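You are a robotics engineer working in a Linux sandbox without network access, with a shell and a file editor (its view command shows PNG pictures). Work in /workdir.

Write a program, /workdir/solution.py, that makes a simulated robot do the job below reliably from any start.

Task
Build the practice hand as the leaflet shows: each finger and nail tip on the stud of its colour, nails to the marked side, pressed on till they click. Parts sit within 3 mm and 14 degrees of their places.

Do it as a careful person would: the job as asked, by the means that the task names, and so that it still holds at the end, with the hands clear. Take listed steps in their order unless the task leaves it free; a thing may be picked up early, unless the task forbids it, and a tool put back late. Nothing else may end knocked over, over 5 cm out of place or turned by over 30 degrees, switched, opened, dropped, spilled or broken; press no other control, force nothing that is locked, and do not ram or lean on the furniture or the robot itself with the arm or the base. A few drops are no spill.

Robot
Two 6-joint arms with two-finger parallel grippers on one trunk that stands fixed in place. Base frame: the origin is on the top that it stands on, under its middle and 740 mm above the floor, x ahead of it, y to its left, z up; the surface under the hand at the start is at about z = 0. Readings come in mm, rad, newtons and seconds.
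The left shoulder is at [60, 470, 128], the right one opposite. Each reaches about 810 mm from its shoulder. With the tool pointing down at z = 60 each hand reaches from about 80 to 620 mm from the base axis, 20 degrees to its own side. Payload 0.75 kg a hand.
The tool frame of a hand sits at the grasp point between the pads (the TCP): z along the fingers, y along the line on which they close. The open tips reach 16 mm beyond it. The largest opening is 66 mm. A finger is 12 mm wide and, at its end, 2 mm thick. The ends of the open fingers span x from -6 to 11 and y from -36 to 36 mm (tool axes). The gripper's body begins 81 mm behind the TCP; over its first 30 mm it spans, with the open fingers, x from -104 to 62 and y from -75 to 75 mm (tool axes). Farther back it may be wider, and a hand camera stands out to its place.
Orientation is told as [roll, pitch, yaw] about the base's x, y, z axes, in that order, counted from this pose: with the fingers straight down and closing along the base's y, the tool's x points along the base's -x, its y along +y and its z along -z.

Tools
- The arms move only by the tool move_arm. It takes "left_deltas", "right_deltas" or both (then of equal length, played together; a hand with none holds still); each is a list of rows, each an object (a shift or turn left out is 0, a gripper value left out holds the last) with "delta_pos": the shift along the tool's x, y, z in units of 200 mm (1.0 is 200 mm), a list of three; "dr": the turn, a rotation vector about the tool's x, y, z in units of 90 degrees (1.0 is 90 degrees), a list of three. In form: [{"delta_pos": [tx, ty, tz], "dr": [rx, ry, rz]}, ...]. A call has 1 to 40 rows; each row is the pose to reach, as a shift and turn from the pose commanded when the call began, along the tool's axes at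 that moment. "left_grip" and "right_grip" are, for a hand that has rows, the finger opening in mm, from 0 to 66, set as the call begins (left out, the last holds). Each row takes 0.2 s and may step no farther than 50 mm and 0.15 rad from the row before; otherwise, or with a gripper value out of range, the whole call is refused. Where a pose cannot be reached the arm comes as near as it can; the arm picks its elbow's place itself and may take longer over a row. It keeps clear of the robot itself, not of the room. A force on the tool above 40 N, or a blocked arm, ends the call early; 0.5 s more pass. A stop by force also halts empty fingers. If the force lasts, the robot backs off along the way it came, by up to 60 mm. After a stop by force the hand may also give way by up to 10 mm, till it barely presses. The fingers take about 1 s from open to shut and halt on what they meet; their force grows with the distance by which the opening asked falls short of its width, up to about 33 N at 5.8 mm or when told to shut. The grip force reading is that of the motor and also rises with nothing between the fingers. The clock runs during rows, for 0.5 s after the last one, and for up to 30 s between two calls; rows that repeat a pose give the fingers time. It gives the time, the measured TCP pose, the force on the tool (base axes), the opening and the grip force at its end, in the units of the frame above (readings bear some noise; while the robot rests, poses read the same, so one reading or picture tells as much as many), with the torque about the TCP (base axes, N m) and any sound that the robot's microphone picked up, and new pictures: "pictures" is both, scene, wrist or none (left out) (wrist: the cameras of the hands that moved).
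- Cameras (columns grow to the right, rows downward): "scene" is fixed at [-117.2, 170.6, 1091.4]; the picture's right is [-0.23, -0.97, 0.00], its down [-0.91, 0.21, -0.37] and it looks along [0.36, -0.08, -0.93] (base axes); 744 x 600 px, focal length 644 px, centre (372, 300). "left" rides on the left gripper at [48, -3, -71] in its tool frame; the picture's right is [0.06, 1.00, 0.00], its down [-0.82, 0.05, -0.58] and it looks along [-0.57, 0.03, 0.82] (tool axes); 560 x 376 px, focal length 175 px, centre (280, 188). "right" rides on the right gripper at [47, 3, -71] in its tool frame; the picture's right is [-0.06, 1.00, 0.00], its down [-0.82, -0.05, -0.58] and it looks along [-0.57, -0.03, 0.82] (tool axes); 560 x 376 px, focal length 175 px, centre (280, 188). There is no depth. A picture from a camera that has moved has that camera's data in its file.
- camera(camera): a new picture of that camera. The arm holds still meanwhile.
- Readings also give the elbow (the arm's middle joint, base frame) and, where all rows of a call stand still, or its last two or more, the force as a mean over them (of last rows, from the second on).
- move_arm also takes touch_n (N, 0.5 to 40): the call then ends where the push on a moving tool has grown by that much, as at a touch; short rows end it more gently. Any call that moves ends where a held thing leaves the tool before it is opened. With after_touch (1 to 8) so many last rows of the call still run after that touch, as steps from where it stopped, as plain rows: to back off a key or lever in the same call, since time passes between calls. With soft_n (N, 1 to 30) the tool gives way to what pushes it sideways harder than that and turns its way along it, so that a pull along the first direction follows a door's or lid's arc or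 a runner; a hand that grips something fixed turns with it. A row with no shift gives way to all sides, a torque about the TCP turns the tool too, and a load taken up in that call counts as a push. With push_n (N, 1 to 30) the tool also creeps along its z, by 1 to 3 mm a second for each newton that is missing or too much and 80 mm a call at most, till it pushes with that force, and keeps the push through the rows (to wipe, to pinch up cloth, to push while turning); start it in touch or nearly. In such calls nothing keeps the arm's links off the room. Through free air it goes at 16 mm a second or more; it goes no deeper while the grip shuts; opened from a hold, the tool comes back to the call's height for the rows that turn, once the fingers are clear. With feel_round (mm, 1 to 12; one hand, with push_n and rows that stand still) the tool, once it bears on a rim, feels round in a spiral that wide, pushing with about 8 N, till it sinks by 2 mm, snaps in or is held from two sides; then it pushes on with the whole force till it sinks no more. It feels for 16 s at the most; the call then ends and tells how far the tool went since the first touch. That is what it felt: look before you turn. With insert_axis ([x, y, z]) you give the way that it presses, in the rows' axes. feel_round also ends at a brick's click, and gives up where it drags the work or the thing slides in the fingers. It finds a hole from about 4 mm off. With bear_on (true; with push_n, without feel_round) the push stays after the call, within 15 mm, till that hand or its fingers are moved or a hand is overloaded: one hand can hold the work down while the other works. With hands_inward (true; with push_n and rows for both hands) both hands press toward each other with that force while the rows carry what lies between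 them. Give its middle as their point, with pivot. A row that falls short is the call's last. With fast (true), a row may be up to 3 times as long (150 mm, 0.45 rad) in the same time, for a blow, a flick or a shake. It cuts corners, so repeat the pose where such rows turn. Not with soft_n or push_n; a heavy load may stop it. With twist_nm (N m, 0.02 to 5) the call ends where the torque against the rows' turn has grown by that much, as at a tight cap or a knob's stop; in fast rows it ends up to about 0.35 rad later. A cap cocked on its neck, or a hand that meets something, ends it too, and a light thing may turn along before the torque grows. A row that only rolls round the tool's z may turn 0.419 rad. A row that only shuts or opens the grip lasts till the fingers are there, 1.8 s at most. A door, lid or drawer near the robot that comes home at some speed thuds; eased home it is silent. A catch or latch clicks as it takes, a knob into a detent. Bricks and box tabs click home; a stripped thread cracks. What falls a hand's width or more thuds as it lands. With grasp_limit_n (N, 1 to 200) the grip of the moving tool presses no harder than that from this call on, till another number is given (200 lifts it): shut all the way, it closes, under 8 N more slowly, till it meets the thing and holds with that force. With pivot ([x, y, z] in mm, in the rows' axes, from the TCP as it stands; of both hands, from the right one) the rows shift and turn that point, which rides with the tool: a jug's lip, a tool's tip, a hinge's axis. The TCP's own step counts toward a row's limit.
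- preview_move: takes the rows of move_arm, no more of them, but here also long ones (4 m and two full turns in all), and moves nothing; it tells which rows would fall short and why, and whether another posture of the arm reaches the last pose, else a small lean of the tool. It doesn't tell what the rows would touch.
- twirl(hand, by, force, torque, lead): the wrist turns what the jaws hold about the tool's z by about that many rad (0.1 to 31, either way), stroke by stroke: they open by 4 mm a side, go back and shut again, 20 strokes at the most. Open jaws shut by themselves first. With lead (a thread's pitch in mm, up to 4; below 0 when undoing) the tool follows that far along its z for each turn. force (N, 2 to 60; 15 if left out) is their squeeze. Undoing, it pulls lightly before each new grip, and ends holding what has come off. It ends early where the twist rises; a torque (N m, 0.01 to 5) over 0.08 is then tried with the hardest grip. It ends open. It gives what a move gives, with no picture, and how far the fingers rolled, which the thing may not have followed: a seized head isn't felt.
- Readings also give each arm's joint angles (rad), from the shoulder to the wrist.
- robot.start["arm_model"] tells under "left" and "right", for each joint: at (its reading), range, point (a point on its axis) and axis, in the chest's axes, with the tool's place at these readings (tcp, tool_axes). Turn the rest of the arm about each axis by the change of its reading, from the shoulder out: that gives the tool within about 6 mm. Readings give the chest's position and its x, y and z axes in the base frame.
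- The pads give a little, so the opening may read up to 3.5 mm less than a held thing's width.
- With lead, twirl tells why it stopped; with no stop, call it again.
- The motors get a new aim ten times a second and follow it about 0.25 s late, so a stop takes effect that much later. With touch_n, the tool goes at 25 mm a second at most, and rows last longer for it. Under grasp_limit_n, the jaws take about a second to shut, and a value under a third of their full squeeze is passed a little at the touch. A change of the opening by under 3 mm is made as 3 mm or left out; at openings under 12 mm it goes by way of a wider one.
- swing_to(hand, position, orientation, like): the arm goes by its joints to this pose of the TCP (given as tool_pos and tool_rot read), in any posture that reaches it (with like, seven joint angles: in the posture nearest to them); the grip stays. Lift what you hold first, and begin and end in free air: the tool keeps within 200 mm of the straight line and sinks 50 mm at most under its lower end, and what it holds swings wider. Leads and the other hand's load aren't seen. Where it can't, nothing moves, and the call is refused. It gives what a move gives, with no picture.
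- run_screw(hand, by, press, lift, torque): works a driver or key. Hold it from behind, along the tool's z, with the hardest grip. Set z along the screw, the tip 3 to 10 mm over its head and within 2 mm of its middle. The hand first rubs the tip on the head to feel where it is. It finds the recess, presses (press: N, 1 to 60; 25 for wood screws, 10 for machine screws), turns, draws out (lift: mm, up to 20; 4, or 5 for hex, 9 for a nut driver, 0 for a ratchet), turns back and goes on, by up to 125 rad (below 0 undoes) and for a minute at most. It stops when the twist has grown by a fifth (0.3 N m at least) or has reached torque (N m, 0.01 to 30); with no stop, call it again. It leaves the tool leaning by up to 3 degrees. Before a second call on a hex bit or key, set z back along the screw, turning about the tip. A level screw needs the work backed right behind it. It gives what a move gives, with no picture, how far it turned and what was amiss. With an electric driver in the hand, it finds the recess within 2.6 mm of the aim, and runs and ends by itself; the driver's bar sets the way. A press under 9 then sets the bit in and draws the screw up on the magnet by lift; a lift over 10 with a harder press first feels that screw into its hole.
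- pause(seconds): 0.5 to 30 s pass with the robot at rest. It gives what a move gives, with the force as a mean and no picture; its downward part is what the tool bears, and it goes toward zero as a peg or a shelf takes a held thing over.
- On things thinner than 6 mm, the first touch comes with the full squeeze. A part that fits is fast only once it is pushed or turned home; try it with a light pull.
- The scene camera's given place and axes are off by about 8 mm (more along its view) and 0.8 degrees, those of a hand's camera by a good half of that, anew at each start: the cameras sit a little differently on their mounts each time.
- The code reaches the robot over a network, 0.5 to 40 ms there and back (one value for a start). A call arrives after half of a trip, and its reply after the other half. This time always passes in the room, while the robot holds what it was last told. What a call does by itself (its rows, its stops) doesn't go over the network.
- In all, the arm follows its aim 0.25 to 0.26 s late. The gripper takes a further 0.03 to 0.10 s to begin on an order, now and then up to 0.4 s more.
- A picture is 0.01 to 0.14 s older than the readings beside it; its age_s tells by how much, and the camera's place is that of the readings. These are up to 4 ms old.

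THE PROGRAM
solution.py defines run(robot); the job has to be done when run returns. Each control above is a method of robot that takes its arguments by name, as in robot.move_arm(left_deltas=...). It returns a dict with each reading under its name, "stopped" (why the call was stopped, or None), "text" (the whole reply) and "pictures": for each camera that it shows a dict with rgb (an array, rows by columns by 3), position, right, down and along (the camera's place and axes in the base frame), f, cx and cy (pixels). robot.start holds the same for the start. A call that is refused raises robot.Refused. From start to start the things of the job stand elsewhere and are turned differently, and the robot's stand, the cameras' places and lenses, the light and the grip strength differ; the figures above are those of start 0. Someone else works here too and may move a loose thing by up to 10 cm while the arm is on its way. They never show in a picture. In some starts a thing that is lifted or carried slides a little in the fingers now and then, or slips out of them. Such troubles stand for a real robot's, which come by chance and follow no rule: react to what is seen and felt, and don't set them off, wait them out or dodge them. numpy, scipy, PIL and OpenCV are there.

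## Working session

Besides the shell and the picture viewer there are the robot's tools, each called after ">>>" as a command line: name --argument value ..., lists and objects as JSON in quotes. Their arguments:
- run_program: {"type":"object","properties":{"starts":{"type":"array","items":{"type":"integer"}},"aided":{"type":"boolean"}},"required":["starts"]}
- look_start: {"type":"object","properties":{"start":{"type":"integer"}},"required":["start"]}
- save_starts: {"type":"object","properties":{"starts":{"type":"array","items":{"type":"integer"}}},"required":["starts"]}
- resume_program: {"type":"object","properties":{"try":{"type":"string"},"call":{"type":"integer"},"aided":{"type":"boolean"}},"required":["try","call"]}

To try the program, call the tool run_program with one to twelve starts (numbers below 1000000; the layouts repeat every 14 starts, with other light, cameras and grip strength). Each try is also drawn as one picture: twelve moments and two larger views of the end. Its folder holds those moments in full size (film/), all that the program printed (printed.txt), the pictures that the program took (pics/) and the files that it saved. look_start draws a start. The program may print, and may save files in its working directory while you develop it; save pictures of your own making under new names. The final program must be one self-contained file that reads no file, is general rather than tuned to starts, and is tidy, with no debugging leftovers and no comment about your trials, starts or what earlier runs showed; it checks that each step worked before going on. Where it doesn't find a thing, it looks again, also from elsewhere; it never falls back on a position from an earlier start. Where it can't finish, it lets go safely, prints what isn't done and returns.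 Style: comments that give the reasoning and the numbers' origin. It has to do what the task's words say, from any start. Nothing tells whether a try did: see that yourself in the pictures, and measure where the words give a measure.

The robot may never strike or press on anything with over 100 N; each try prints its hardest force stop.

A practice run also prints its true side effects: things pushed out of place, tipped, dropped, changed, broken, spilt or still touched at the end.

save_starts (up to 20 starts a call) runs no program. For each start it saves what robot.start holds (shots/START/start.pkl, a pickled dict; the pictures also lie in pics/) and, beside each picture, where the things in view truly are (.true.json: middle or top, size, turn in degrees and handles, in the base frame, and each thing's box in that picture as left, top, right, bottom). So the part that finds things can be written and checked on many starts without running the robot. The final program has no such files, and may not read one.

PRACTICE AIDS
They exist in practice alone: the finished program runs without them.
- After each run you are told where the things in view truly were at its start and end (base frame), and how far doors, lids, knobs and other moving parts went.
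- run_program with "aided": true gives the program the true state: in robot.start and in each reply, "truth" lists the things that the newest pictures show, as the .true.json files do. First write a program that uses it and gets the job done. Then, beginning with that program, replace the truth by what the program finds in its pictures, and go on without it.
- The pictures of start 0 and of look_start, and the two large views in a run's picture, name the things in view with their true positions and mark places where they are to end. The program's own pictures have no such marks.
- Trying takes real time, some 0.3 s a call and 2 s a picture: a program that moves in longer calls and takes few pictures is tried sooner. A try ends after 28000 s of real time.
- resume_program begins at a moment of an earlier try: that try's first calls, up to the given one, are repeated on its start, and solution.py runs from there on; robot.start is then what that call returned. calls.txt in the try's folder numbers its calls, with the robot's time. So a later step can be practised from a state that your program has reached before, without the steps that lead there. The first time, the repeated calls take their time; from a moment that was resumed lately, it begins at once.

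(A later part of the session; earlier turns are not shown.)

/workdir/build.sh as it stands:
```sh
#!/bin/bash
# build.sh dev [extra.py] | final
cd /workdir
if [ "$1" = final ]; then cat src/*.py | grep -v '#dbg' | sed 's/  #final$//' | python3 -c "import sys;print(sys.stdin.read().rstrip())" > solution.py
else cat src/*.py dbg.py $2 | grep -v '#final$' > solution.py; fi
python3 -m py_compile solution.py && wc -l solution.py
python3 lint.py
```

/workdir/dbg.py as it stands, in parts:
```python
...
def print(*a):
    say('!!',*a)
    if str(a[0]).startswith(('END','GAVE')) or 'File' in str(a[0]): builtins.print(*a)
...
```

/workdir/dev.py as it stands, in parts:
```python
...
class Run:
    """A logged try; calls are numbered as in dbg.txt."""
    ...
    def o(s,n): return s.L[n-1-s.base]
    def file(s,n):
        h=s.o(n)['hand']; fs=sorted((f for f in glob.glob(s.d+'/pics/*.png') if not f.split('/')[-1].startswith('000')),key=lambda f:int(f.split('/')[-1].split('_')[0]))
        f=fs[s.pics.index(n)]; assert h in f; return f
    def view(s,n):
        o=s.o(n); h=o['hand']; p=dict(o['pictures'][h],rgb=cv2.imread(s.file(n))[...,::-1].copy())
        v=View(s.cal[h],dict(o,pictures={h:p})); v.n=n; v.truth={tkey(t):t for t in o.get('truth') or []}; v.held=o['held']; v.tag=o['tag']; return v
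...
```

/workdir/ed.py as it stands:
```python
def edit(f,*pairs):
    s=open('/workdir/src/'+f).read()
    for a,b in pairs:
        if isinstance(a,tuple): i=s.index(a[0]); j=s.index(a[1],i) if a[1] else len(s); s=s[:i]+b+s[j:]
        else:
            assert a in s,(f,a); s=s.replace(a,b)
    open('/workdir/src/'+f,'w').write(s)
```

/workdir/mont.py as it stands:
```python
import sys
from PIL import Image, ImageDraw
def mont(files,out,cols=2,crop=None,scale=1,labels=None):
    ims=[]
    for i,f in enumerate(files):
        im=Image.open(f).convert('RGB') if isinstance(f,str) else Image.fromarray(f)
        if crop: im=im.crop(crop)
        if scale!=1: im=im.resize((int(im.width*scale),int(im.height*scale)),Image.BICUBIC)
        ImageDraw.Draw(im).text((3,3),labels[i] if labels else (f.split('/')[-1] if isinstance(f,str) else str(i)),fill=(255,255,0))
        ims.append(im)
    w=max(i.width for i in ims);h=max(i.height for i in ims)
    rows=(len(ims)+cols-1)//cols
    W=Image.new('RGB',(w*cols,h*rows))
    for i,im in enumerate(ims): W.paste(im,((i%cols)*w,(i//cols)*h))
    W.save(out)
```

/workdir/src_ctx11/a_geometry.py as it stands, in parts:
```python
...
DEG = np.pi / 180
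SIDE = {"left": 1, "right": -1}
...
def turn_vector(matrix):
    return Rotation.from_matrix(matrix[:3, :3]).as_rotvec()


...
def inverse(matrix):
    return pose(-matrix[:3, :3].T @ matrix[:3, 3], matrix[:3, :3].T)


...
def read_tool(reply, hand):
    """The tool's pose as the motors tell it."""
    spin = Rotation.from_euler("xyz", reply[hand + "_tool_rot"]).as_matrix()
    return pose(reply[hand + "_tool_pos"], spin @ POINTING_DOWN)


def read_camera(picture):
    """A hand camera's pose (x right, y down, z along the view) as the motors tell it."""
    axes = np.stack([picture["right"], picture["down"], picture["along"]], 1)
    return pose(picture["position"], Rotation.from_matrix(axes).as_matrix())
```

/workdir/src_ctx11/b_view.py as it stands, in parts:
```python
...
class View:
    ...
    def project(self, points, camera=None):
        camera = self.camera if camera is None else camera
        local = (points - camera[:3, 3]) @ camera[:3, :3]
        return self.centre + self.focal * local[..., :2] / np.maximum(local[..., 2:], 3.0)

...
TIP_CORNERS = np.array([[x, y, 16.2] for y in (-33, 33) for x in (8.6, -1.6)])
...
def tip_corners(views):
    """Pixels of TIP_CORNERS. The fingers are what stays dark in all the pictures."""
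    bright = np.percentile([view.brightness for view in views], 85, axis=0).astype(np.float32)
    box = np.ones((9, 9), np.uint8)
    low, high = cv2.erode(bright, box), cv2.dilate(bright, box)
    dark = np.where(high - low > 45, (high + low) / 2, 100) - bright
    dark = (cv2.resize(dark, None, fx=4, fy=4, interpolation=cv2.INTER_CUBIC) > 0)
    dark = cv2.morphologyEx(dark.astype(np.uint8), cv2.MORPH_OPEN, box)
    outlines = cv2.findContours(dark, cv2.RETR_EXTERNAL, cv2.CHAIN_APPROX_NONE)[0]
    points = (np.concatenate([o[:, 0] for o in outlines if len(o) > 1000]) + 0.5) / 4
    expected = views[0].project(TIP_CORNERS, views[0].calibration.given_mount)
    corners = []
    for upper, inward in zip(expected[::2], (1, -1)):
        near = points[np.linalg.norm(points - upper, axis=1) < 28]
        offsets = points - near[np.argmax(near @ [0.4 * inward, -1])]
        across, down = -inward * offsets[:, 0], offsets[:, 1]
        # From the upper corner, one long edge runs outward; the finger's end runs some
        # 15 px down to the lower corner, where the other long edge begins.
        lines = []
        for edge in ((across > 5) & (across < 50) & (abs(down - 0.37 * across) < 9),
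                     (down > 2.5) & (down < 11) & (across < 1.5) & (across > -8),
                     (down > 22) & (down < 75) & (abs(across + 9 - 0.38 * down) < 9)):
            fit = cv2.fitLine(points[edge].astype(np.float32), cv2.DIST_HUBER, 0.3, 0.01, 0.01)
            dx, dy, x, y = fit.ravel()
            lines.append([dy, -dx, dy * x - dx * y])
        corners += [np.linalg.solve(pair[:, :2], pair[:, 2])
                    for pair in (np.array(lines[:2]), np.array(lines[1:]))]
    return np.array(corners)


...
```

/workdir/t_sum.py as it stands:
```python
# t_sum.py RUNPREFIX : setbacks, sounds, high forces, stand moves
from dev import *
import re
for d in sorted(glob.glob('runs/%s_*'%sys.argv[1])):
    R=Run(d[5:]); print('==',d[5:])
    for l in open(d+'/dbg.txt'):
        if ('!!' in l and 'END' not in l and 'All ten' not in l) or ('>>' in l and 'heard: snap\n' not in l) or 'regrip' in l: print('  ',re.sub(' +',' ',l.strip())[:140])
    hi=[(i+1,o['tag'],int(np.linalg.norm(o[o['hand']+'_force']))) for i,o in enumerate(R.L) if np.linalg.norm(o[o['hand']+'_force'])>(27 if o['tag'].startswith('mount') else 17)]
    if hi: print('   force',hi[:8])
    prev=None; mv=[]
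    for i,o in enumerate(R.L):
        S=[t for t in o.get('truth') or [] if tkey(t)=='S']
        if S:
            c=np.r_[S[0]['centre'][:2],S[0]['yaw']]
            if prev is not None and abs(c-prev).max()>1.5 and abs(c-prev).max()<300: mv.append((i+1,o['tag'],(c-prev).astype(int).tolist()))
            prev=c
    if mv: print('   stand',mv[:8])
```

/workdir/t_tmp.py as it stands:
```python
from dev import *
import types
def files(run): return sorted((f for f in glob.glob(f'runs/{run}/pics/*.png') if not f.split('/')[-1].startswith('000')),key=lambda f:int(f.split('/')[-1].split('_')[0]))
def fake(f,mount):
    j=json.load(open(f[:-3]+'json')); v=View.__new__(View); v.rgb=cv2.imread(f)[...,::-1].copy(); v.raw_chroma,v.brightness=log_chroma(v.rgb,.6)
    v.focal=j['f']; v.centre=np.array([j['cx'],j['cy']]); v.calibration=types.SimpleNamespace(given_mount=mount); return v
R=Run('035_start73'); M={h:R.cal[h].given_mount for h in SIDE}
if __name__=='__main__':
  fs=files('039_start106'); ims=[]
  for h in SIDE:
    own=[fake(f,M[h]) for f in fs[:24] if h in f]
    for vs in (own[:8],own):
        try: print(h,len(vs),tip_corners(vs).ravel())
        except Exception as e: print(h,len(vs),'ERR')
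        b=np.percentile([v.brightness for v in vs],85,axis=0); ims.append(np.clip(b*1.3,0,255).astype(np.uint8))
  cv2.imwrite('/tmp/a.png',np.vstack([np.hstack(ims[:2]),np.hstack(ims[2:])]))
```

```bash
cd /workdir && export OMP_NUM_THREADS=1 OPENBLAS_NUM_THREADS=1 && cat > t_mounts.py <<'EOF'
from dev import *
ref={}
for d in sorted(glob.glob('shots/*'),key=lambda d:int(d.split('/')[1])):
    s=pickle.load(open(d+'/start.pkl','rb')); out=[]
    for h in SIDE:
        M=inverse(read_tool(s,h))@read_camera(s['pictures'][h]); ref.setdefault(h,M)
        out.append('%s %s'%(np.round(M[:3,3]).astype(int),np.round(turn_vector(inverse(ref[h])@M)/DEG).astype(int)))
    print(d.split('/')[1],*out,sep=' | ')
EOF
python3 t_mounts.py
```

```text
0 | [ 47  -2 -71] [0 0 0] | [ 48   3 -71] [0 0 0]
1 | [ 47  -3 -71] [0 0 0] | [ 48   3 -71] [0 0 0]
2 | [ 47  -2 -71] [0 0 0] | [ 49   3 -71] [0 0 0]
3 | [ 46  -3 -70] [0 0 0] | [ 48   3 -71] [0 0 0]
4 | [ 48  -2 -71] [0 0 0] | [ 48   2 -71] [0 0 0]
5 | [ 47  -4 -71] [0 0 0] | [ 47   3 -71] [0 0 0]
6 | [ 47  -3 -71] [0 0 0] | [ 48   3 -71] [0 0 0]
7 | [ 48  -2 -71] [0 0 0] | [ 48   2 -71] [0 0 0]
8 | [ 50  -3 -69] [0 0 0] | [ 47   3 -71] [0 0 0]
9 | [ 48  -3 -71] [0 0 0] | [ 47   2 -71] [0 0 0]
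10 | [ 48  -4 -71] [0 0 0] | [ 47   3 -71] [0 0 0]
11 | [ 48  -2 -71] [0 0 0] | [ 48   3 -71] [0 0 0]
12 | [ 48  -3 -71] [0 0 0] | [ 47   2 -71] [0 0 0]
13 | [ 47  -3 -71] [0 0 0] | [ 48   4 -71] [0 0 0]
93 | [ 47  -3 -71] [0 0 0] | [ 48   3 -71] [0 0 0]
106 | [ 49  -3 -71] [0 0 0] | [ 47   2 -71] [0 0 0]
109 | [ 48  -2 -71] [0 0 0] | [ 48   2 -71] [0 0 0]
114 | [ 47  -2 -71] [0 0 0] | [ 48   3 -71] [0 0 0]
300 | [ 48  -3 -71] [0 0 0] | [ 47   2 -71] [0 0 0]
301 | [ 47  -3 -71] [0 0 0] | [ 47   4 -72] [0 0 0]
302 | [ 48  -3 -71] [0 0 0] | [ 47   2 -71] [0 0 0]
303 | [ 47  -4 -71] [0 0 0] | [ 47   3 -71] [0 0 0]
304 | [ 48  -2 -71] [0 0 0] | [ 48   2 -71] [0 0 0]
305 | [ 47  -3 -71] [0 0 0] | [ 48   3 -71] [0 0 0]
306 | [ 48  -2 -71] [0 0 0] | [ 48   2 -71] [0 0 0]
307 | [ 48  -3 -71] [0 0 0] | [ 47   2 -71] [0 0 0]
308 | [ 47  -3 -71] [0 0 0] | [ 47   3 -71] [0 0 0]
309 | [ 48  -3 -70] [0 0 0] | [ 47   2 -71] [0 0 0]
310 | [ 47  -2 -71] [0 0 0] | [ 48   3 -71] [0 0 0]
311 | [ 48  -2 -71] [0 0 0] | [ 48   3 -71] [0 0 0]
312 | [ 47  -2 -71] [0 0 0] | [ 48   3 -71] [0 0 0]
313 | [ 47  -2 -71] [0 0 0] | [ 48   3 -71] [0 0 0]
314 | [ 48  -3 -71] [0 0 0] | [ 47   3 -71] [0 0 0]
315 | [ 47  -3 -71] [0 0 0] | [ 47   3 -71] [0 0 0]
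```

```bash
cd /workdir && python3 -c "
import cv2,numpy as np
S=[0,8,106,93,109,114]+list(range(300,312))
ims=[]
for s in S:
    for h in ('left','right'):
        im=cv2.resize(cv2.imread(f'shots/{s}/pics/000_{h}.png'),None,fx=.42,fy=.42,interpolation=cv2.INTER_AREA); cv2.putText(im,f'{s}{h[0]}',(3,14),0,.5,(0,0,255),1); ims.append(im)
cv2.imwrite('/tmp/a.png',np.vstack([np.hstack(ims[i:i+6]) for i in range(0,36,6)]))"
```

```text
(no output)
```

View /tmp/a.png

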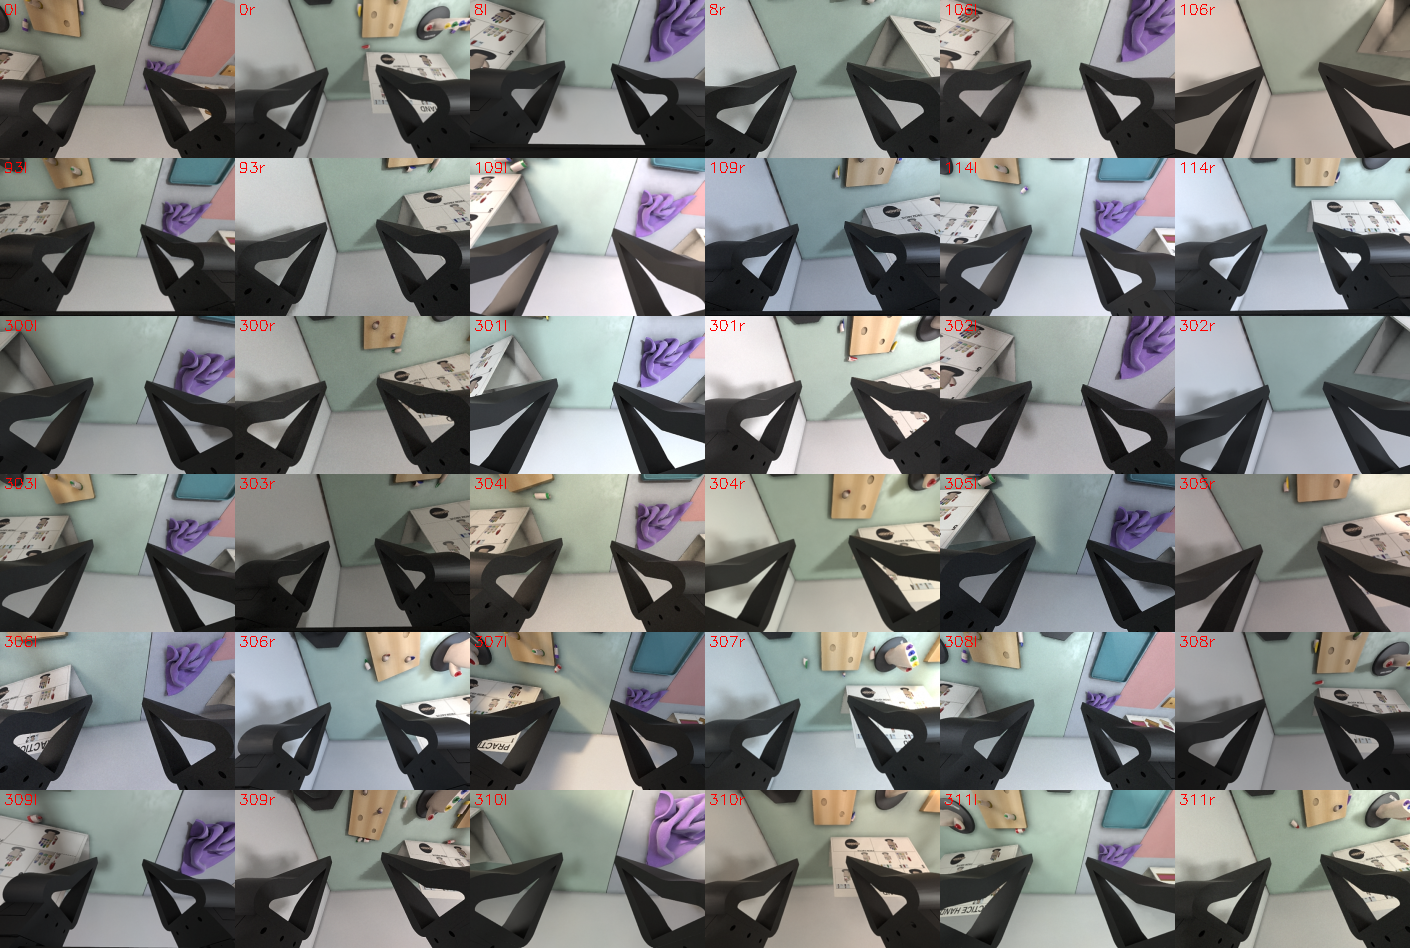

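```bash
cd /workdir && export OMP_NUM_THREADS=1 OPENBLAS_NUM_THREADS=1 && cat > t_tip.py <<'EOF'
from t_tmp import *
def silhouette(views):
    bright = np.percentile([view.brightness for view in views], 85, axis=0).astype(np.float32)
    box = np.ones((9, 9), np.uint8)
    low, high = cv2.erode(bright, box), cv2.dilate(bright, box)
    dark = np.where(high - low > 45, (high + low) / 2, 100) - bright
    dark = (cv2.resize(dark, None, fx=4, fy=4, interpolation=cv2.INTER_CUBIC) > 0)
    return bright,cv2.morphologyEx(dark.astype(np.uint8), cv2.MORPH_OPEN, box)
if __name__=='__main__':
  ims=[]
  for run,h in (('039_start106','right'),('039_start109','left')):
    fs=files(run); vs=[fake(f,M[h]) for f in fs[:16] if h in f]
    b,d=silhouette(vs); print(vs[0].project(TIP_CORNERS,M[h]).ravel())
    try: print(tip_corners(vs).ravel())
    except Exception as e: print('ERR')
    B=cv2.cvtColor(cv2.resize(np.clip(b,0,255).astype(np.uint8),None,fx=4,fy=4),8)
    cv2.drawContours(B,cv2.findContours(d,cv2.RETR_EXTERNAL,cv2.CHAIN_APPROX_NONE)[0],-1,(0,0,255),1)
    ims.append(B[480:900,560:1640])
  cv2.imwrite('/tmp/a.png',np.vstack(ims))
EOF
python3 t_tip.py
```

```text
[217.6  157.73 222.26 173.92 340.25 150.9  337.75 167.85]
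ERR
[217.34 149.47 220.01 166.65 341.07 156.23 336.45 172.61]
[207.15 158.36 210.81 176.53 341.68 166.2  336.95 183.47]
```

View /tmp/a.png

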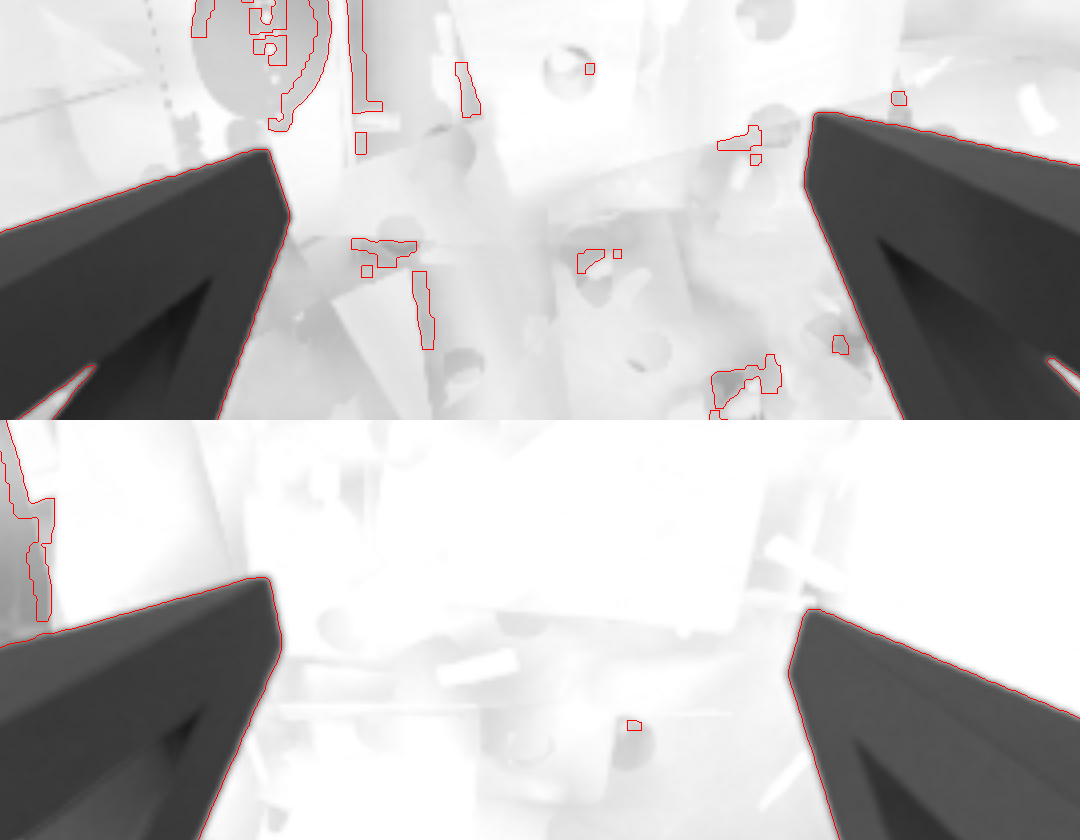

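```bash
cd /workdir && export OMP_NUM_THREADS=1 OPENBLAS_NUM_THREADS=1 && cat > t_tip2.py <<'EOF'
from t_tmp import *
import sys
out={}
for d in sorted(glob.glob('runs/0[23][0-9]_*')):
    run=d.split('/')[-1]; fs=files(run)
    if len(fs)<150: continue
    for h in SIDE:
        vs=[fake(f,M[h]) for f in fs[:16] if h in f]
        try: out[run,h]=tip_corners(vs)
        except Exception as e: out[run,h]=None
pickle.dump(out,open(sys.argv[1],'wb')); print(len(out),sum(v is None for v in out.values()))
EOF
python3 t_tip2.py /tmp/old.pkl; python3 - <<'EOF'
from ed import edit
edit('b_view.py',
("""    points = (np.concatenate([o[:, 0] for o in outlines if len(o) > 1000]) + 0.5) / 4
""","""    # Unlike a patch of the background, they reach the picture's lower edge.
    points = (np.concatenate([o[:, 0] for o in outlines if o[:, 0, 1].max() == len(dark) - 1]) + 0.5) / 4
"""))
EOF
python3 t_tip2.py /tmp/new.pkl; python3 - <<'EOF'
import pickle,numpy as np
a,b=[pickle.load(open(f'/tmp/{n}.pkl','rb')) for n in ('old','new')]
for k in a:
    if a[k] is None or b[k] is None or abs(a[k]-b[k]).max()>0.01: print(k,None if a[k] is None else a[k].ravel().round(1),None if b[k] is None else b[k].ravel().round(1))
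L=np.array([[np.linalg.norm(v[0]-v[1]),np.linalg.norm(v[2]-v[3]),np.linalg.norm(v[0]-v[2])] for v in b.values() if v is not None]); print(L.min(0),L.mean(0),L.max(0))
EOF
./build.sh dev
```

```text
88 1
88 0
('039_start106', 'right') None [206.8 156.4 212.9 174.4 343.8 147.  340.8 166.5]
[ 14.576731  14.506616 110.75013 ] [ 17.356281  17.315937 125.180084] [ 20.869476  20.529686 143.8475  ]
2350 solution.py
```

>>> run_program --starts '[109,93,114,85,86,89]' --aided true

```text
start 109: the program ran to its end; ended at 2250 s after 1160 calls; force stops 0; side effects: none; picture: runs/041_start109/film.png
truly, at the start (base frame, mm): practice hand stand middle [164.0, 28.0, 57.0], turned 75.0 degrees; practice thumb middle [169.0, 365.0, 10.0], turned 92.0 degrees; nail tip middle [205.0, -257.0, 36.0], turned -120.0 degrees; yellow banded finger middle [246.0, 156.0, 8.0], turned 96.0 degrees; nail tip middle [235.0, -337.0, 7.0], turned 59.0 degrees; green banded finger middle [317.0, 222.0, 9.0], turned 22.0 degrees; nail tip middle [165.0, -177.0, 35.0], turned -30.0 degrees; blue banded finger middle [301.0, 179.0, 8.0], turned 8.0 degrees; nail tip middle [208.0, -115.0, 7.0], turned 89.0 degrees; purple banded finger middle [125.0, 353.0, 16.0], turned -161.0 degrees; nail tip middle [23.0, -262.0, 6.0], turned 159.0 degrees; practice hand parts board middle [165.0, -217.0, 10.0], turned -90.0 degrees; towel middle [420.0, 779.0, 20.0], its own corners [[343.0, 677.0, 22.0], [397.0, 792.0, 2.0], [340.0, 905.0, 8.0], [535.0, 748.0, 3.0]], 36% lying open; practice hand parts board middle [165.0, 253.0, 10.0], turned -90.0 degrees
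truly, at the end (base frame, mm): practice hand stand middle [248.0, -23.0, 57.0], turned 69.0 degrees; practice thumb middle [228.0, -77.0, 90.0], turned 70.0 degrees; nail tip middle [228.0, -77.0, 121.0], turned 69.0 degrees; yellow banded finger middle [238.0, -48.0, 131.0], turned 70.0 degrees; nail tip middle [239.0, -48.0, 167.0], turned 67.0 degrees; green banded finger middle [247.0, -27.0, 136.0], turned 67.0 degrees; nail tip middle [247.0, -27.0, 177.0], turned 69.0 degrees; blue banded finger middle [255.0, -5.0, 133.0], turned 67.0 degrees; nail tip middle [255.0, -5.0, 171.0], turned 69.0 degrees; purple banded finger middle [263.0, 16.0, 126.0], turned 68.0 degrees; nail tip middle [263.0, 16.0, 156.0], turned 69.0 degrees; practice hand parts board middle [165.0, -251.0, 10.0], turned -90.0 degrees; practice hand parts board middle [164.0, 218.0, 10.0], turned -86.0 degrees; practice hand leaflet middle [454.0, 24.0, 133.0], turned -84.0 degrees
END calls 1160 real 1895 cpu 289 mounted 10 failures 6

start 93: the program ran to its end; ended at 2608 s after 1465 calls; force stops 0; side effects: none; picture: runs/041_start93/film.png
truly, at the start (base frame, mm): practice hand stand middle [141.0, 28.0, 57.0], turned -7.0 degrees; practice thumb middle [94.0, 205.0, 35.0], turned -80.0 degrees; nail tip middle [64.0, -118.0, 8.0], turned -116.0 degrees; yellow banded finger middle [178.0, 219.0, 42.0], turned -45.0 degrees; nail tip middle [172.0, -311.0, 7.0], turned 78.0 degrees; green banded finger middle [204.0, 305.0, 47.0], turned -100.0 degrees; nail tip middle [243.0, -112.0, 9.0], turned 72.0 degrees; blue banded finger middle [46.0, 278.0, 44.0], turned -10.0 degrees; nail tip middle [246.0, -200.0, 7.0], turned 23.0 degrees; purple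 banded finger middle [108.0, 342.0, 8.0], turned -82.0 degrees; nail tip middle [72.0, -330.0, 7.0], turned 57.0 degrees; practice hand parts board middle [132.0, 252.0, 10.0], turned -80.0 degrees; towel middle [370.0, 779.0, 20.0], its own corners [[292.0, 677.0, 22.0], [346.0, 792.0, 2.0], [290.0, 905.0, 8.0], [485.0, 748.0, 3.0]], 36% lying open; practice hand parts board middle [115.0, -217.0, 10.0], turned -90.0 degrees
truly, at the end (base frame, mm): practice hand stand middle [142.0, 31.0, 57.0], turned -6.0 degrees; practice thumb middle [84.0, 36.0, 90.0], turned -5.0 degrees; nail tip middle [84.0, 36.0, 121.0], turned -4.0 degrees; yellow banded finger middle [114.0, 33.0, 131.0], turned -8.0 degrees; nail tip middle [115.0, 33.0, 167.0], turned -5.0 degrees; green banded finger middle [137.0, 31.0, 136.0], turned -7.0 degrees; nail tip middle [137.0, 31.0, 177.0], turned -3.0 degrees; blue banded finger middle [160.0, 29.0, 133.0], turned 3.0 degrees; nail tip middle [160.0, 29.0, 171.0], turned -4.0 degrees; purple banded finger middle [183.0, 26.0, 126.0], turned -5.0 degrees; nail tip middle [76.0, -354.0, 8.0], turned 48.0 degrees; practice hand parts board middle [133.0, 237.0, 10.0], turned -80.0 degrees; practice hand parts board middle [123.0, -187.0, 10.0], turned -93.0 degrees; practice hand leaflet middle [419.0, 19.0, 133.0], turned -86.0 degrees
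END calls 1465 real 2187 cpu 277 mounted 9 failures 19

start 114: the program ran to its end; ended at 1465 s after 831 calls; force stops 0; side effects: none; picture: runs/041_start114/film.png
truly, at the start (base frame, mm): practice hand stand middle [147.0, -27.0, 57.0], turned -82.0 degrees; practice thumb middle [63.0, 184.0, 35.0], turned -96.0 degrees; nail tip middle [5.0, -204.0, 8.0], turned 11.0 degrees; yellow banded finger middle [51.0, 112.0, 8.0], turned -87.0 degrees; nail tip middle [54.0, -220.0, 34.0], turned -93.0 degrees; green banded finger middle [195.0, 251.0, 47.0], turned -116.0 degrees; nail tip middle [119.0, -170.0, 8.0], turned 101.0 degrees; blue banded finger middle [-14.0, 283.0, 8.0], turned -18.0 degrees; nail tip middle [227.0, -170.0, 7.0], turned 95.0 degrees; purple banded finger middle [262.0, 301.0, 7.0], turned 33.0 degrees; nail tip middle [-20.0, -296.0, 6.0], turned 157.0 degrees; practice hand parts board middle [132.0, -264.0, 10.0], turned -93.0 degrees; towel middle [370.0, 729.0, 20.0], its own corners [[292.0, 627.0, 22.0], [346.0, 742.0, 2.0], [290.0, 855.0, 8.0], [485.0, 698.0, 3.0]], 36% lying open; practice hand leaflet middle [419.0, -72.0, 133.0], turned -93.0 degrees; practice hand parts board middle [112.0, 219.0, 10.0], turned -96.0 degrees; tray middle [120.0, 717.0, 11.0], turned -90.0 degrees
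truly, at the end (base frame, mm): practice hand stand middle [146.0, -25.0, 57.0], turned -84.0 degrees; practice thumb middle [140.0, 32.0, 90.0], turned -83.0 degrees; nail tip middle [139.0, 32.0, 121.0], turned -84.0 degrees; yellow banded finger middle [143.0, 2.0, 131.0], turned -84.0 degrees; nail tip middle [142.0, 2.0, 167.0], turned -85.0 degrees; green banded finger middle [145.0, -21.0, 136.0], turned -84.0 degrees; nail tip middle [145.0, -21.0, 177.0], turned -83.0 degrees; blue banded finger middle [148.0, -44.0, 133.0], turned -81.0 degrees; nail tip middle [147.0, -44.0, 171.0], turned -86.0 degrees; purple banded finger middle [150.0, -67.0, 126.0], turned -82.0 degrees; nail tip middle [150.0, -67.0, 156.0], turned -86.0 degrees; practice hand parts board middle [147.0, -280.0, 10.0], turned -96.0 degrees; practice hand parts board middle [125.0, 220.0, 10.0], turned -99.0 degrees; practice hand leaflet middle [419.0, -72.0, 133.0], turned -93.0 degrees
END calls 831 real 1244 cpu 133 mounted 10 failures 0

start 85: the program ran to its end; ended at 1227 s after 696 calls; force stops 0; side effects: none; picture: runs/041_start85/film.png
truly, at the start (base frame, mm): practice hand stand middle [175.0, 3.0, 57.0], turned 150.0 degrees; practice thumb middle [354.0, 197.0, 10.0], turned 6.0 degrees; nail tip middle [312.0, -266.0, 9.0], turned 166.0 degrees; yellow banded finger middle [209.0, 154.0, 8.0], turned -98.0 degrees; nail tip middle [163.0, -110.0, 9.0], turned -89.0 degrees; green banded finger middle [15.0, 262.0, 9.0], turned 160.0 degrees; nail tip middle [307.0, -315.0, 9.0], turned 32.0 degrees; blue banded finger middle [156.0, 128.0, 8.0], turned 59.0 degrees; nail tip middle [187.0, -218.0, 34.0], turned 52.0 degrees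; purple banded finger middle [37.0, 224.0, 8.0], turned 180.0 degrees; nail tip middle [122.0, -285.0, 33.0], turned -84.0 degrees; practice hand parts board middle [176.0, -258.0, 10.0], turned -104.0 degrees; practice hand leaflet middle [456.0, 131.0, 133.0], turned -100.0 degrees; towel middle [420.0, 779.0, 20.0], its own corners [[342.0, 677.0, 22.0], [396.0, 792.0, 2.0], [340.0, 905.0, 8.0], [535.0, 748.0, 3.0]], 36% lying open; practice hand parts board middle [165.0, 253.0, 10.0], turned -90.0 degrees
truly, at the end (base frame, mm): practice hand stand middle [175.0, 3.0, 57.0], turned 150.0 degrees; practice thumb middle [225.0, -26.0, 90.0], turned 150.0 degrees; nail tip middle [225.0, -25.0, 121.0], turned 151.0 degrees; yellow banded finger middle [198.0, -10.0, 131.0], turned 149.0 degrees; nail tip middle [199.0, -10.0, 167.0], turned 149.0 degrees; green banded finger middle [178.0, 1.0, 136.0], turned 147.0 degrees; nail tip middle [179.0, 1.0, 177.0], turned 152.0 degrees; blue banded finger middle [159.0, 13.0, 133.0], turned 146.0 degrees; nail tip middle [159.0, 13.0, 171.0], turned 151.0 degrees; purple banded finger middle [139.0, 24.0, 126.0], turned 149.0 degrees; nail tip middle [139.0, 24.0, 156.0], turned 148.0 degrees; practice hand parts board middle [182.0, 243.0, 10.0], turned -90.0 degrees; practice hand parts board middle [163.0, -246.0, 10.0], turned -104.0 degrees; practice hand leaflet middle [457.0, 131.0, 133.0], turned -100.0 degrees
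END calls 696 real 1034 cpu 108 mounted 10 failures 0

start 86: the program ran to its end; ended at 1615 s after 884 calls; force stops 0; side effects: none; picture: runs/041_start86/film.png
truly, at the start (base frame, mm): practice hand stand middle [147.0, -27.0, 57.0], turned -82.0 degrees; practice thumb middle [63.0, 184.0, 35.0], turned -96.0 degrees; nail tip middle [5.0, -204.0, 8.0], turned 11.0 degrees; yellow banded finger middle [51.0, 112.0, 8.0], turned -87.0 degrees; nail tip middle [54.0, -220.0, 34.0], turned -93.0 degrees; green banded finger middle [196.0, 251.0, 47.0], turned -116.0 degrees; nail tip middle [119.0, -170.0, 8.0], turned 101.0 degrees; blue banded finger middle [-14.0, 283.0, 8.0], turned -18.0 degrees; nail tip middle [227.0, -170.0, 7.0], turned 95.0 degrees; purple banded finger middle [262.0, 301.0, 7.0], turned 33.0 degrees; nail tip middle [-20.0, -296.0, 6.0], turned 157.0 degrees; towel middle [370.0, 729.0, 20.0], its own corners [[293.0, 627.0, 22.0], [347.0, 742.0, 2.0], [290.0, 855.0, 8.0], [485.0, 698.0, 3.0]], 36% lying open; practice hand parts board middle [132.0, -265.0, 10.0], turned -93.0 degrees; practice hand leaflet middle [419.0, -73.0, 133.0], turned -93.0 degrees
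truly, at the end (base frame, mm): practice hand stand middle [147.0, -26.0, 57.0], turned -81.0 degrees; practice thumb middle [138.0, 31.0, 90.0], turned -83.0 degrees; nail tip middle [138.0, 31.0, 121.0], turned -76.0 degrees; yellow banded finger middle [143.0, 1.0, 131.0], turned -85.0 degrees; nail tip middle [143.0, 1.0, 167.0], turned -87.0 degrees; green banded finger middle [146.0, -22.0, 136.0], turned -83.0 degrees; nail tip middle [146.0, -22.0, 177.0], turned -84.0 degrees; blue banded finger middle [150.0, -45.0, 133.0], turned -86.0 degrees; nail tip middle [150.0, -44.0, 171.0], turned -83.0 degrees; purple banded finger middle [153.0, -67.0, 126.0], turned -80.0 degrees; nail tip middle [153.0, -67.0, 156.0], turned -82.0 degrees; practice hand parts board middle [134.0, -277.0, 10.0], turned -98.0 degrees; practice hand parts board middle [125.0, 211.0, 10.0], turned -96.0 degrees; practice hand leaflet middle [419.0, -73.0, 133.0], turned -93.0 degrees
END calls 884 real 1304 cpu 148 mounted 10 failures 2

start 89: the program ran to its end; ended at 1508 s after 837 calls; force stops 0; side effects: none; picture: runs/041_start89/film.png
truly, at the start (base frame, mm): practice hand stand middle [188.0, -30.0, 57.0], turned 102.0 degrees; practice thumb middle [30.0, 123.0, 10.0], turned -180.0 degrees; nail tip middle [31.0, -207.0, 8.0], turned 27.0 degrees; yellow banded finger middle [214.0, 99.0, 8.0], turned -96.0 degrees; nail tip middle [35.0, -274.0, 8.0], turned 172.0 degrees; green banded finger middle [155.0, 300.0, 9.0], turned 87.0 degrees; blue banded finger middle [106.0, 92.0, 8.0], turned -105.0 degrees; nail tip middle [245.0, -227.0, 34.0], turned -165.0 degrees; purple banded finger middle [37.0, 292.0, 8.0], turned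 -180.0 degrees; nail tip middle [287.0, -175.0, 6.0], turned -161.0 degrees; towel middle [420.0, 729.0, 20.0], its own corners [[343.0, 627.0, 22.0], [397.0, 742.0, 2.0], [340.0, 855.0, 8.0], [535.0, 698.0, 3.0]], 36% lying open; practice hand parts board middle [165.0, -267.0, 10.0], turned -90.0 degrees; tray middle [170.0, 717.0, 11.0], turned -90.0 degrees
truly, at the end (base frame, mm): practice hand stand middle [187.0, -28.0, 57.0], turned 102.0 degrees; practice thumb middle [199.0, -84.0, 90.0], turned 105.0 degrees; nail tip middle [200.0, -84.0, 121.0], turned 107.0 degrees; yellow banded finger middle [193.0, -55.0, 131.0], turned 102.0 degrees; nail tip middle [193.0, -55.0, 167.0], turned 104.0 degrees; green banded finger middle [188.0, -32.0, 136.0], turned 102.0 degrees; nail tip middle [188.0, -32.0, 177.0], turned 104.0 degrees; blue banded finger middle [183.0, -10.0, 133.0], turned 101.0 degrees; nail tip middle [183.0, -10.0, 171.0], turned 103.0 degrees; purple banded finger middle [178.0, 13.0, 126.0], turned 104.0 degrees; nail tip middle [179.0, 13.0, 156.0], turned 102.0 degrees; practice hand parts board middle [178.0, -254.0, 10.0], turned -92.0 degrees; practice hand parts board middle [168.0, 208.0, 10.0], turned -89.0 degrees
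END calls 837 real 1284 cpu 143 mounted 10 failures 0
```

```bash
cd /workdir; python3 t_sum.py 041 | cut -c1-170 | head -60; grep "Np" runs/041_start93/dbg.txt | cut -c1-130 | head -50
```

```text
== 041_start109
   #59 !! The red finger: it is not where it was.
   #112 !! The red finger: it is not to be seen.
   #310 !! The green finger: it is not where it was.
   #365 !! The green finger: it is not to be seen.
   #541 !! The blue finger: it is not where it was.
   #594 !! The blue finger: it is not to be seen.
   force [(903, 'pick Ny', 18)]
   stand [(53, '', [50, -30, -3]), (54, '', [35, -21, -2])]
== 041_start114
   stand [(308, 'mount Fb', [0, 0, 2]), (309, 'mount Fb', [-1, 1, -4])]
== 041_start85
   force [(589, 'set Ng', 17)]
== 041_start86
   #365 !! The purple finger: it is not where it was.
   #371 !! The purple finger: it is not where it was.
== 041_start89
== 041_start93
   #237 !! The green finger: it does not go onto its stud.
   #250 !! The green finger: it is not where it was.
   #456 !! The green finger: it does not go onto its stud.
   #471 !! The green finger: it is not where it was.
   #808 >> right heard: thud | stopped in row 17 : the held thing left the tool
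   #808 !! The red nail tip: the right arm stopped in row 17 (right hand): the held thing left the tool; the commanded pose is now the measured
   #988 >> right heard: thud | stopped in row 11 : the held thing left the tool
   #988 !! The yellow nail tip: the right arm stopped in row 11 (right hand): the held thing left the tool; the commanded pose is now the measu
   #1134 !! The green nail tip: it is not where it was.
   #1376 !! The purple nail tip: the jaws shut to 0 mm, not on it.
   #1381 !! The purple nail tip: there is no way to take hold of it.
   #1407 !! The purple nail tip: there is no way to take hold of it.
   #1413 !! The purple nail tip: there is no way to take hold of it.
   #1419 !! The purple nail tip: there is no way to take hold of it.
   #1425 !! The purple nail tip: there is no way to take hold of it.
   #1431 !! The purple nail tip: there is no way to take hold of it.
   #1437 !! The purple nail tip: there is no way to take hold of it.
   #1443 !! The purple nail tip: there is no way to take hold of it.
   #1449 !! The purple nail tip: there is no way to take hold of it.
   #1455 !! The purple nail tip: there is no way to take hold of it.
   #1461 !! The purple nail tip: there is no way to take hold of it.
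   #1465 !! Not mounted: purple nail tip.
#55    Np 0.73 [  77. -330.    7.] tilt 90 ERR [-0.   1.  -0.2] tilt -0
#305    Np 0.71 [  77. -331.    7.] tilt 90 ERR [ 0.   0.9 -0.2] tilt -0
#526    Np 0.70 [  77. -331.    7.] tilt 89 ERR [-0.1  0.9  0. ] tilt -1
#863    Np 0.75 [  78. -334.    7.] tilt 89 ERR [-0.6  1.4 -0.1] tilt -1
#1043    Np 0.77 [  78. -334.    7.] tilt 89 ERR [-0.7  1.4 -0. ] tilt -1
#1190    Np 0.71 [  78. -334.    7.] tilt 89 ERR [-0.4  1.5 -0.1] tilt -1
#1343 == inspect Np
#1348 inspect Np 0.83 [  79. -334.    7.] tilt 90 ERR [ 0.9  1.4 -0.2] tilt -0
#1348 move Np 7.6 False
#1364 == inspect Np
#1368 inspect Np 0.85 [  78. -334.    7.] tilt 90 ERR [ 0.3  1.3 -0.2] tilt -0
#1368 move Np 5.5 False
#1371 hover Np 0.85 [  79. -334.    7.] tilt 90 ERR [ 0.8  1.3 -0.2] tilt -0
#1377 == inspect Np
#1381 inspect Np 0.64 [  84. -361.    7.] tilt 88 ERR [ 2.2 -5.9 -0.6] tilt 1
#1381 move Np None True
#1383 == inspect Np
#1387 inspect Np 1.01 [  82. -356.    8.] tilt 86 ERR [ 1.  -0.5 -0.1] tilt -1
#1387 move Np None True
#1403 == inspect Np
#1407 inspect Np 1.03 [  82. -356.    8.] tilt 86 ERR [ 0.9 -0.5 -0.1] tilt -1
#1407 move Np None True
#1409 == inspect Np
#1413 inspect Np 1.04 [  82. -356.    8.] tilt 86 ERR [ 0.9 -0.3 -0.1] tilt -1
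#1413 move Np None True
#1415 == inspect Np
#1419 inspect Np 1.03 [  82. -356.    8.] tilt 86 ERR [ 1.  -0.3 -0.1] tilt -1
#1419 move Np None True
#1421 == inspect Np
#1425 inspect Np 1.03 [  82. -356.    8.] tilt 86 ERR [ 0.9 -0.4 -0.1] tilt -1
#1425 move Np None True
#1427 == inspect Np
#1431 inspect Np 1.03 [  82. -356.    8.] tilt 86 ERR [ 1.  -0.1 -0.1] tilt -1
#1431 move Np None True
#1433 == inspect Np
#1437 inspect Np 1.04 [  82. -356.    8.] tilt 86 ERR [ 0.9 -0.4 -0.1] tilt -1
#1437 move Np None True
#1439 == inspect Np
#1443 inspect Np 1.02 [  82. -356.    8.] tilt 86 ERR [ 0.9 -0.2 -0.1] tilt -1
#1443 move Np None True
#1445 == inspect Np
#1449 inspect Np 1.03 [  82. -356.    8.] tilt 86 ERR [ 0.9 -0.4 -0.1] tilt -1
#1449 move Np None True
#1451 == inspect Np
#1455 inspect Np 1.03 [  83. -356.    8.] tilt 86 ERR [ 1.1 -0.1 -0.1] tilt -1
#1455 move Np None True
#1457 == inspect Np
#1461 inspect Np 1.04 [  82. -356.    8.] tilt 86 ERR [ 0.9 -0.2 -0.1] tilt -1
#1461 move Np None True
```

```bash
cd /workdir && export OMP_NUM_THREADS=1 OPENBLAS_NUM_THREADS=1 && sed -n '/^#1348 inspect/,/^#1407/p' runs/041_start93/dbg.txt | cut -c1-150 | head -50; python3 - <<'EOF'
import sys; sys.path.insert(0,'/workdir')
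from dev import *
R=Run('041_start93'); ns=[n for n in R.pics if 1364<n<1390][:6]; print(ns)
ims=[cv2.imread(R.file(n)) for n in ns]
for n,im in zip(ns,ims): cv2.putText(im,str(n),(5,20),0,.7,(0,0,255),2)
cv2.imwrite('/tmp/a.png',cv2.resize(np.vstack([np.hstack(ims[:3]),np.hstack(ims[3:6])]),None,fx=.8,fy=.8,interpolation=cv2.INTER_AREA))
EOF
```

```text
#1348 inspect Np 0.83 [  79. -334.    7.] tilt 90 ERR [ 0.9  1.4 -0.2] tilt -0
#1348 move Np 7.6 False
#1348 eased 5.5
#1348 slide [ 113.8 -176.2   18.7] [ 122.6 -154.7   18.7]
#1354 in [-0.4 -0.8  0.3] [0.6, 0.8, 2.0]
#1355 slid [-2.3 -3.   0.8] [-4.0, -7.6, 6.8]
#1364 board off plan [-1.4 -3.7] 0.8 total [ 0.9 14.7] 1.3 ERR [-0.1 -1. ]
#1364 == inspect Np
#1368 inspect Np 0.85 [  78. -334.    7.] tilt 90 ERR [ 0.3  1.3 -0.2] tilt -0
#1368 move Np 5.5 False
#1368 plan right lean -90 pinch [ 0.9 -0.4 17.5] open+35 roll -0
#1371 hover 0.77 [0.5 0.  0. ]
#1371 hover Np 0.85 [  79. -334.    7.] tilt 90 ERR [ 0.8  1.3 -0.2] tilt -0
#1375 down [-0.4 -0.1  1. ] [-1.3, 0.7, 1.3]
#1375 at grasp [-0.4 -0.1  1. ] [-1.3, 0.7, 1.3]
#1376 width 0.0 17 37
#1376 !! The purple nail tip: the jaws shut to 0 mm, not on it.
#1377 == inspect Np
#1381 inspect Np 0.64 [  84. -361.    7.] tilt 88 ERR [ 2.2 -5.9 -0.6] tilt 1
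#1381 move Np None True
#1381 !! The purple nail tip: there is no way to take hold of it.
#1383 == inspect Np
#1387 inspect Np 1.01 [  82. -356.    8.] tilt 86 ERR [ 1.  -0.5 -0.1] tilt -1
#1387 move Np None True
#1387 eased None
#1387 slide [  74.9 -244.8   18.7] [  84.8 -221.9   18.7]
#1393 in [ 0.5 -0.5 -0. ] [-0.1, 0.0, 2.1]
#1394 slid [-2.1 -3.5 -0.3] [-3.0, -6.0, 2.4]
#1403 board off plan [-1.3 -1. ] -1.5 total [ 8.  29.7] -2.6 ERR [ 0. -1.]
#1403 == inspect Np
#1407 inspect Np 1.03 [  82. -356.    8.] tilt 86 ERR [ 0.9 -0.5 -0.1] tilt -1
[1366, 1368, 1371, 1379, 1381, 1385]
```

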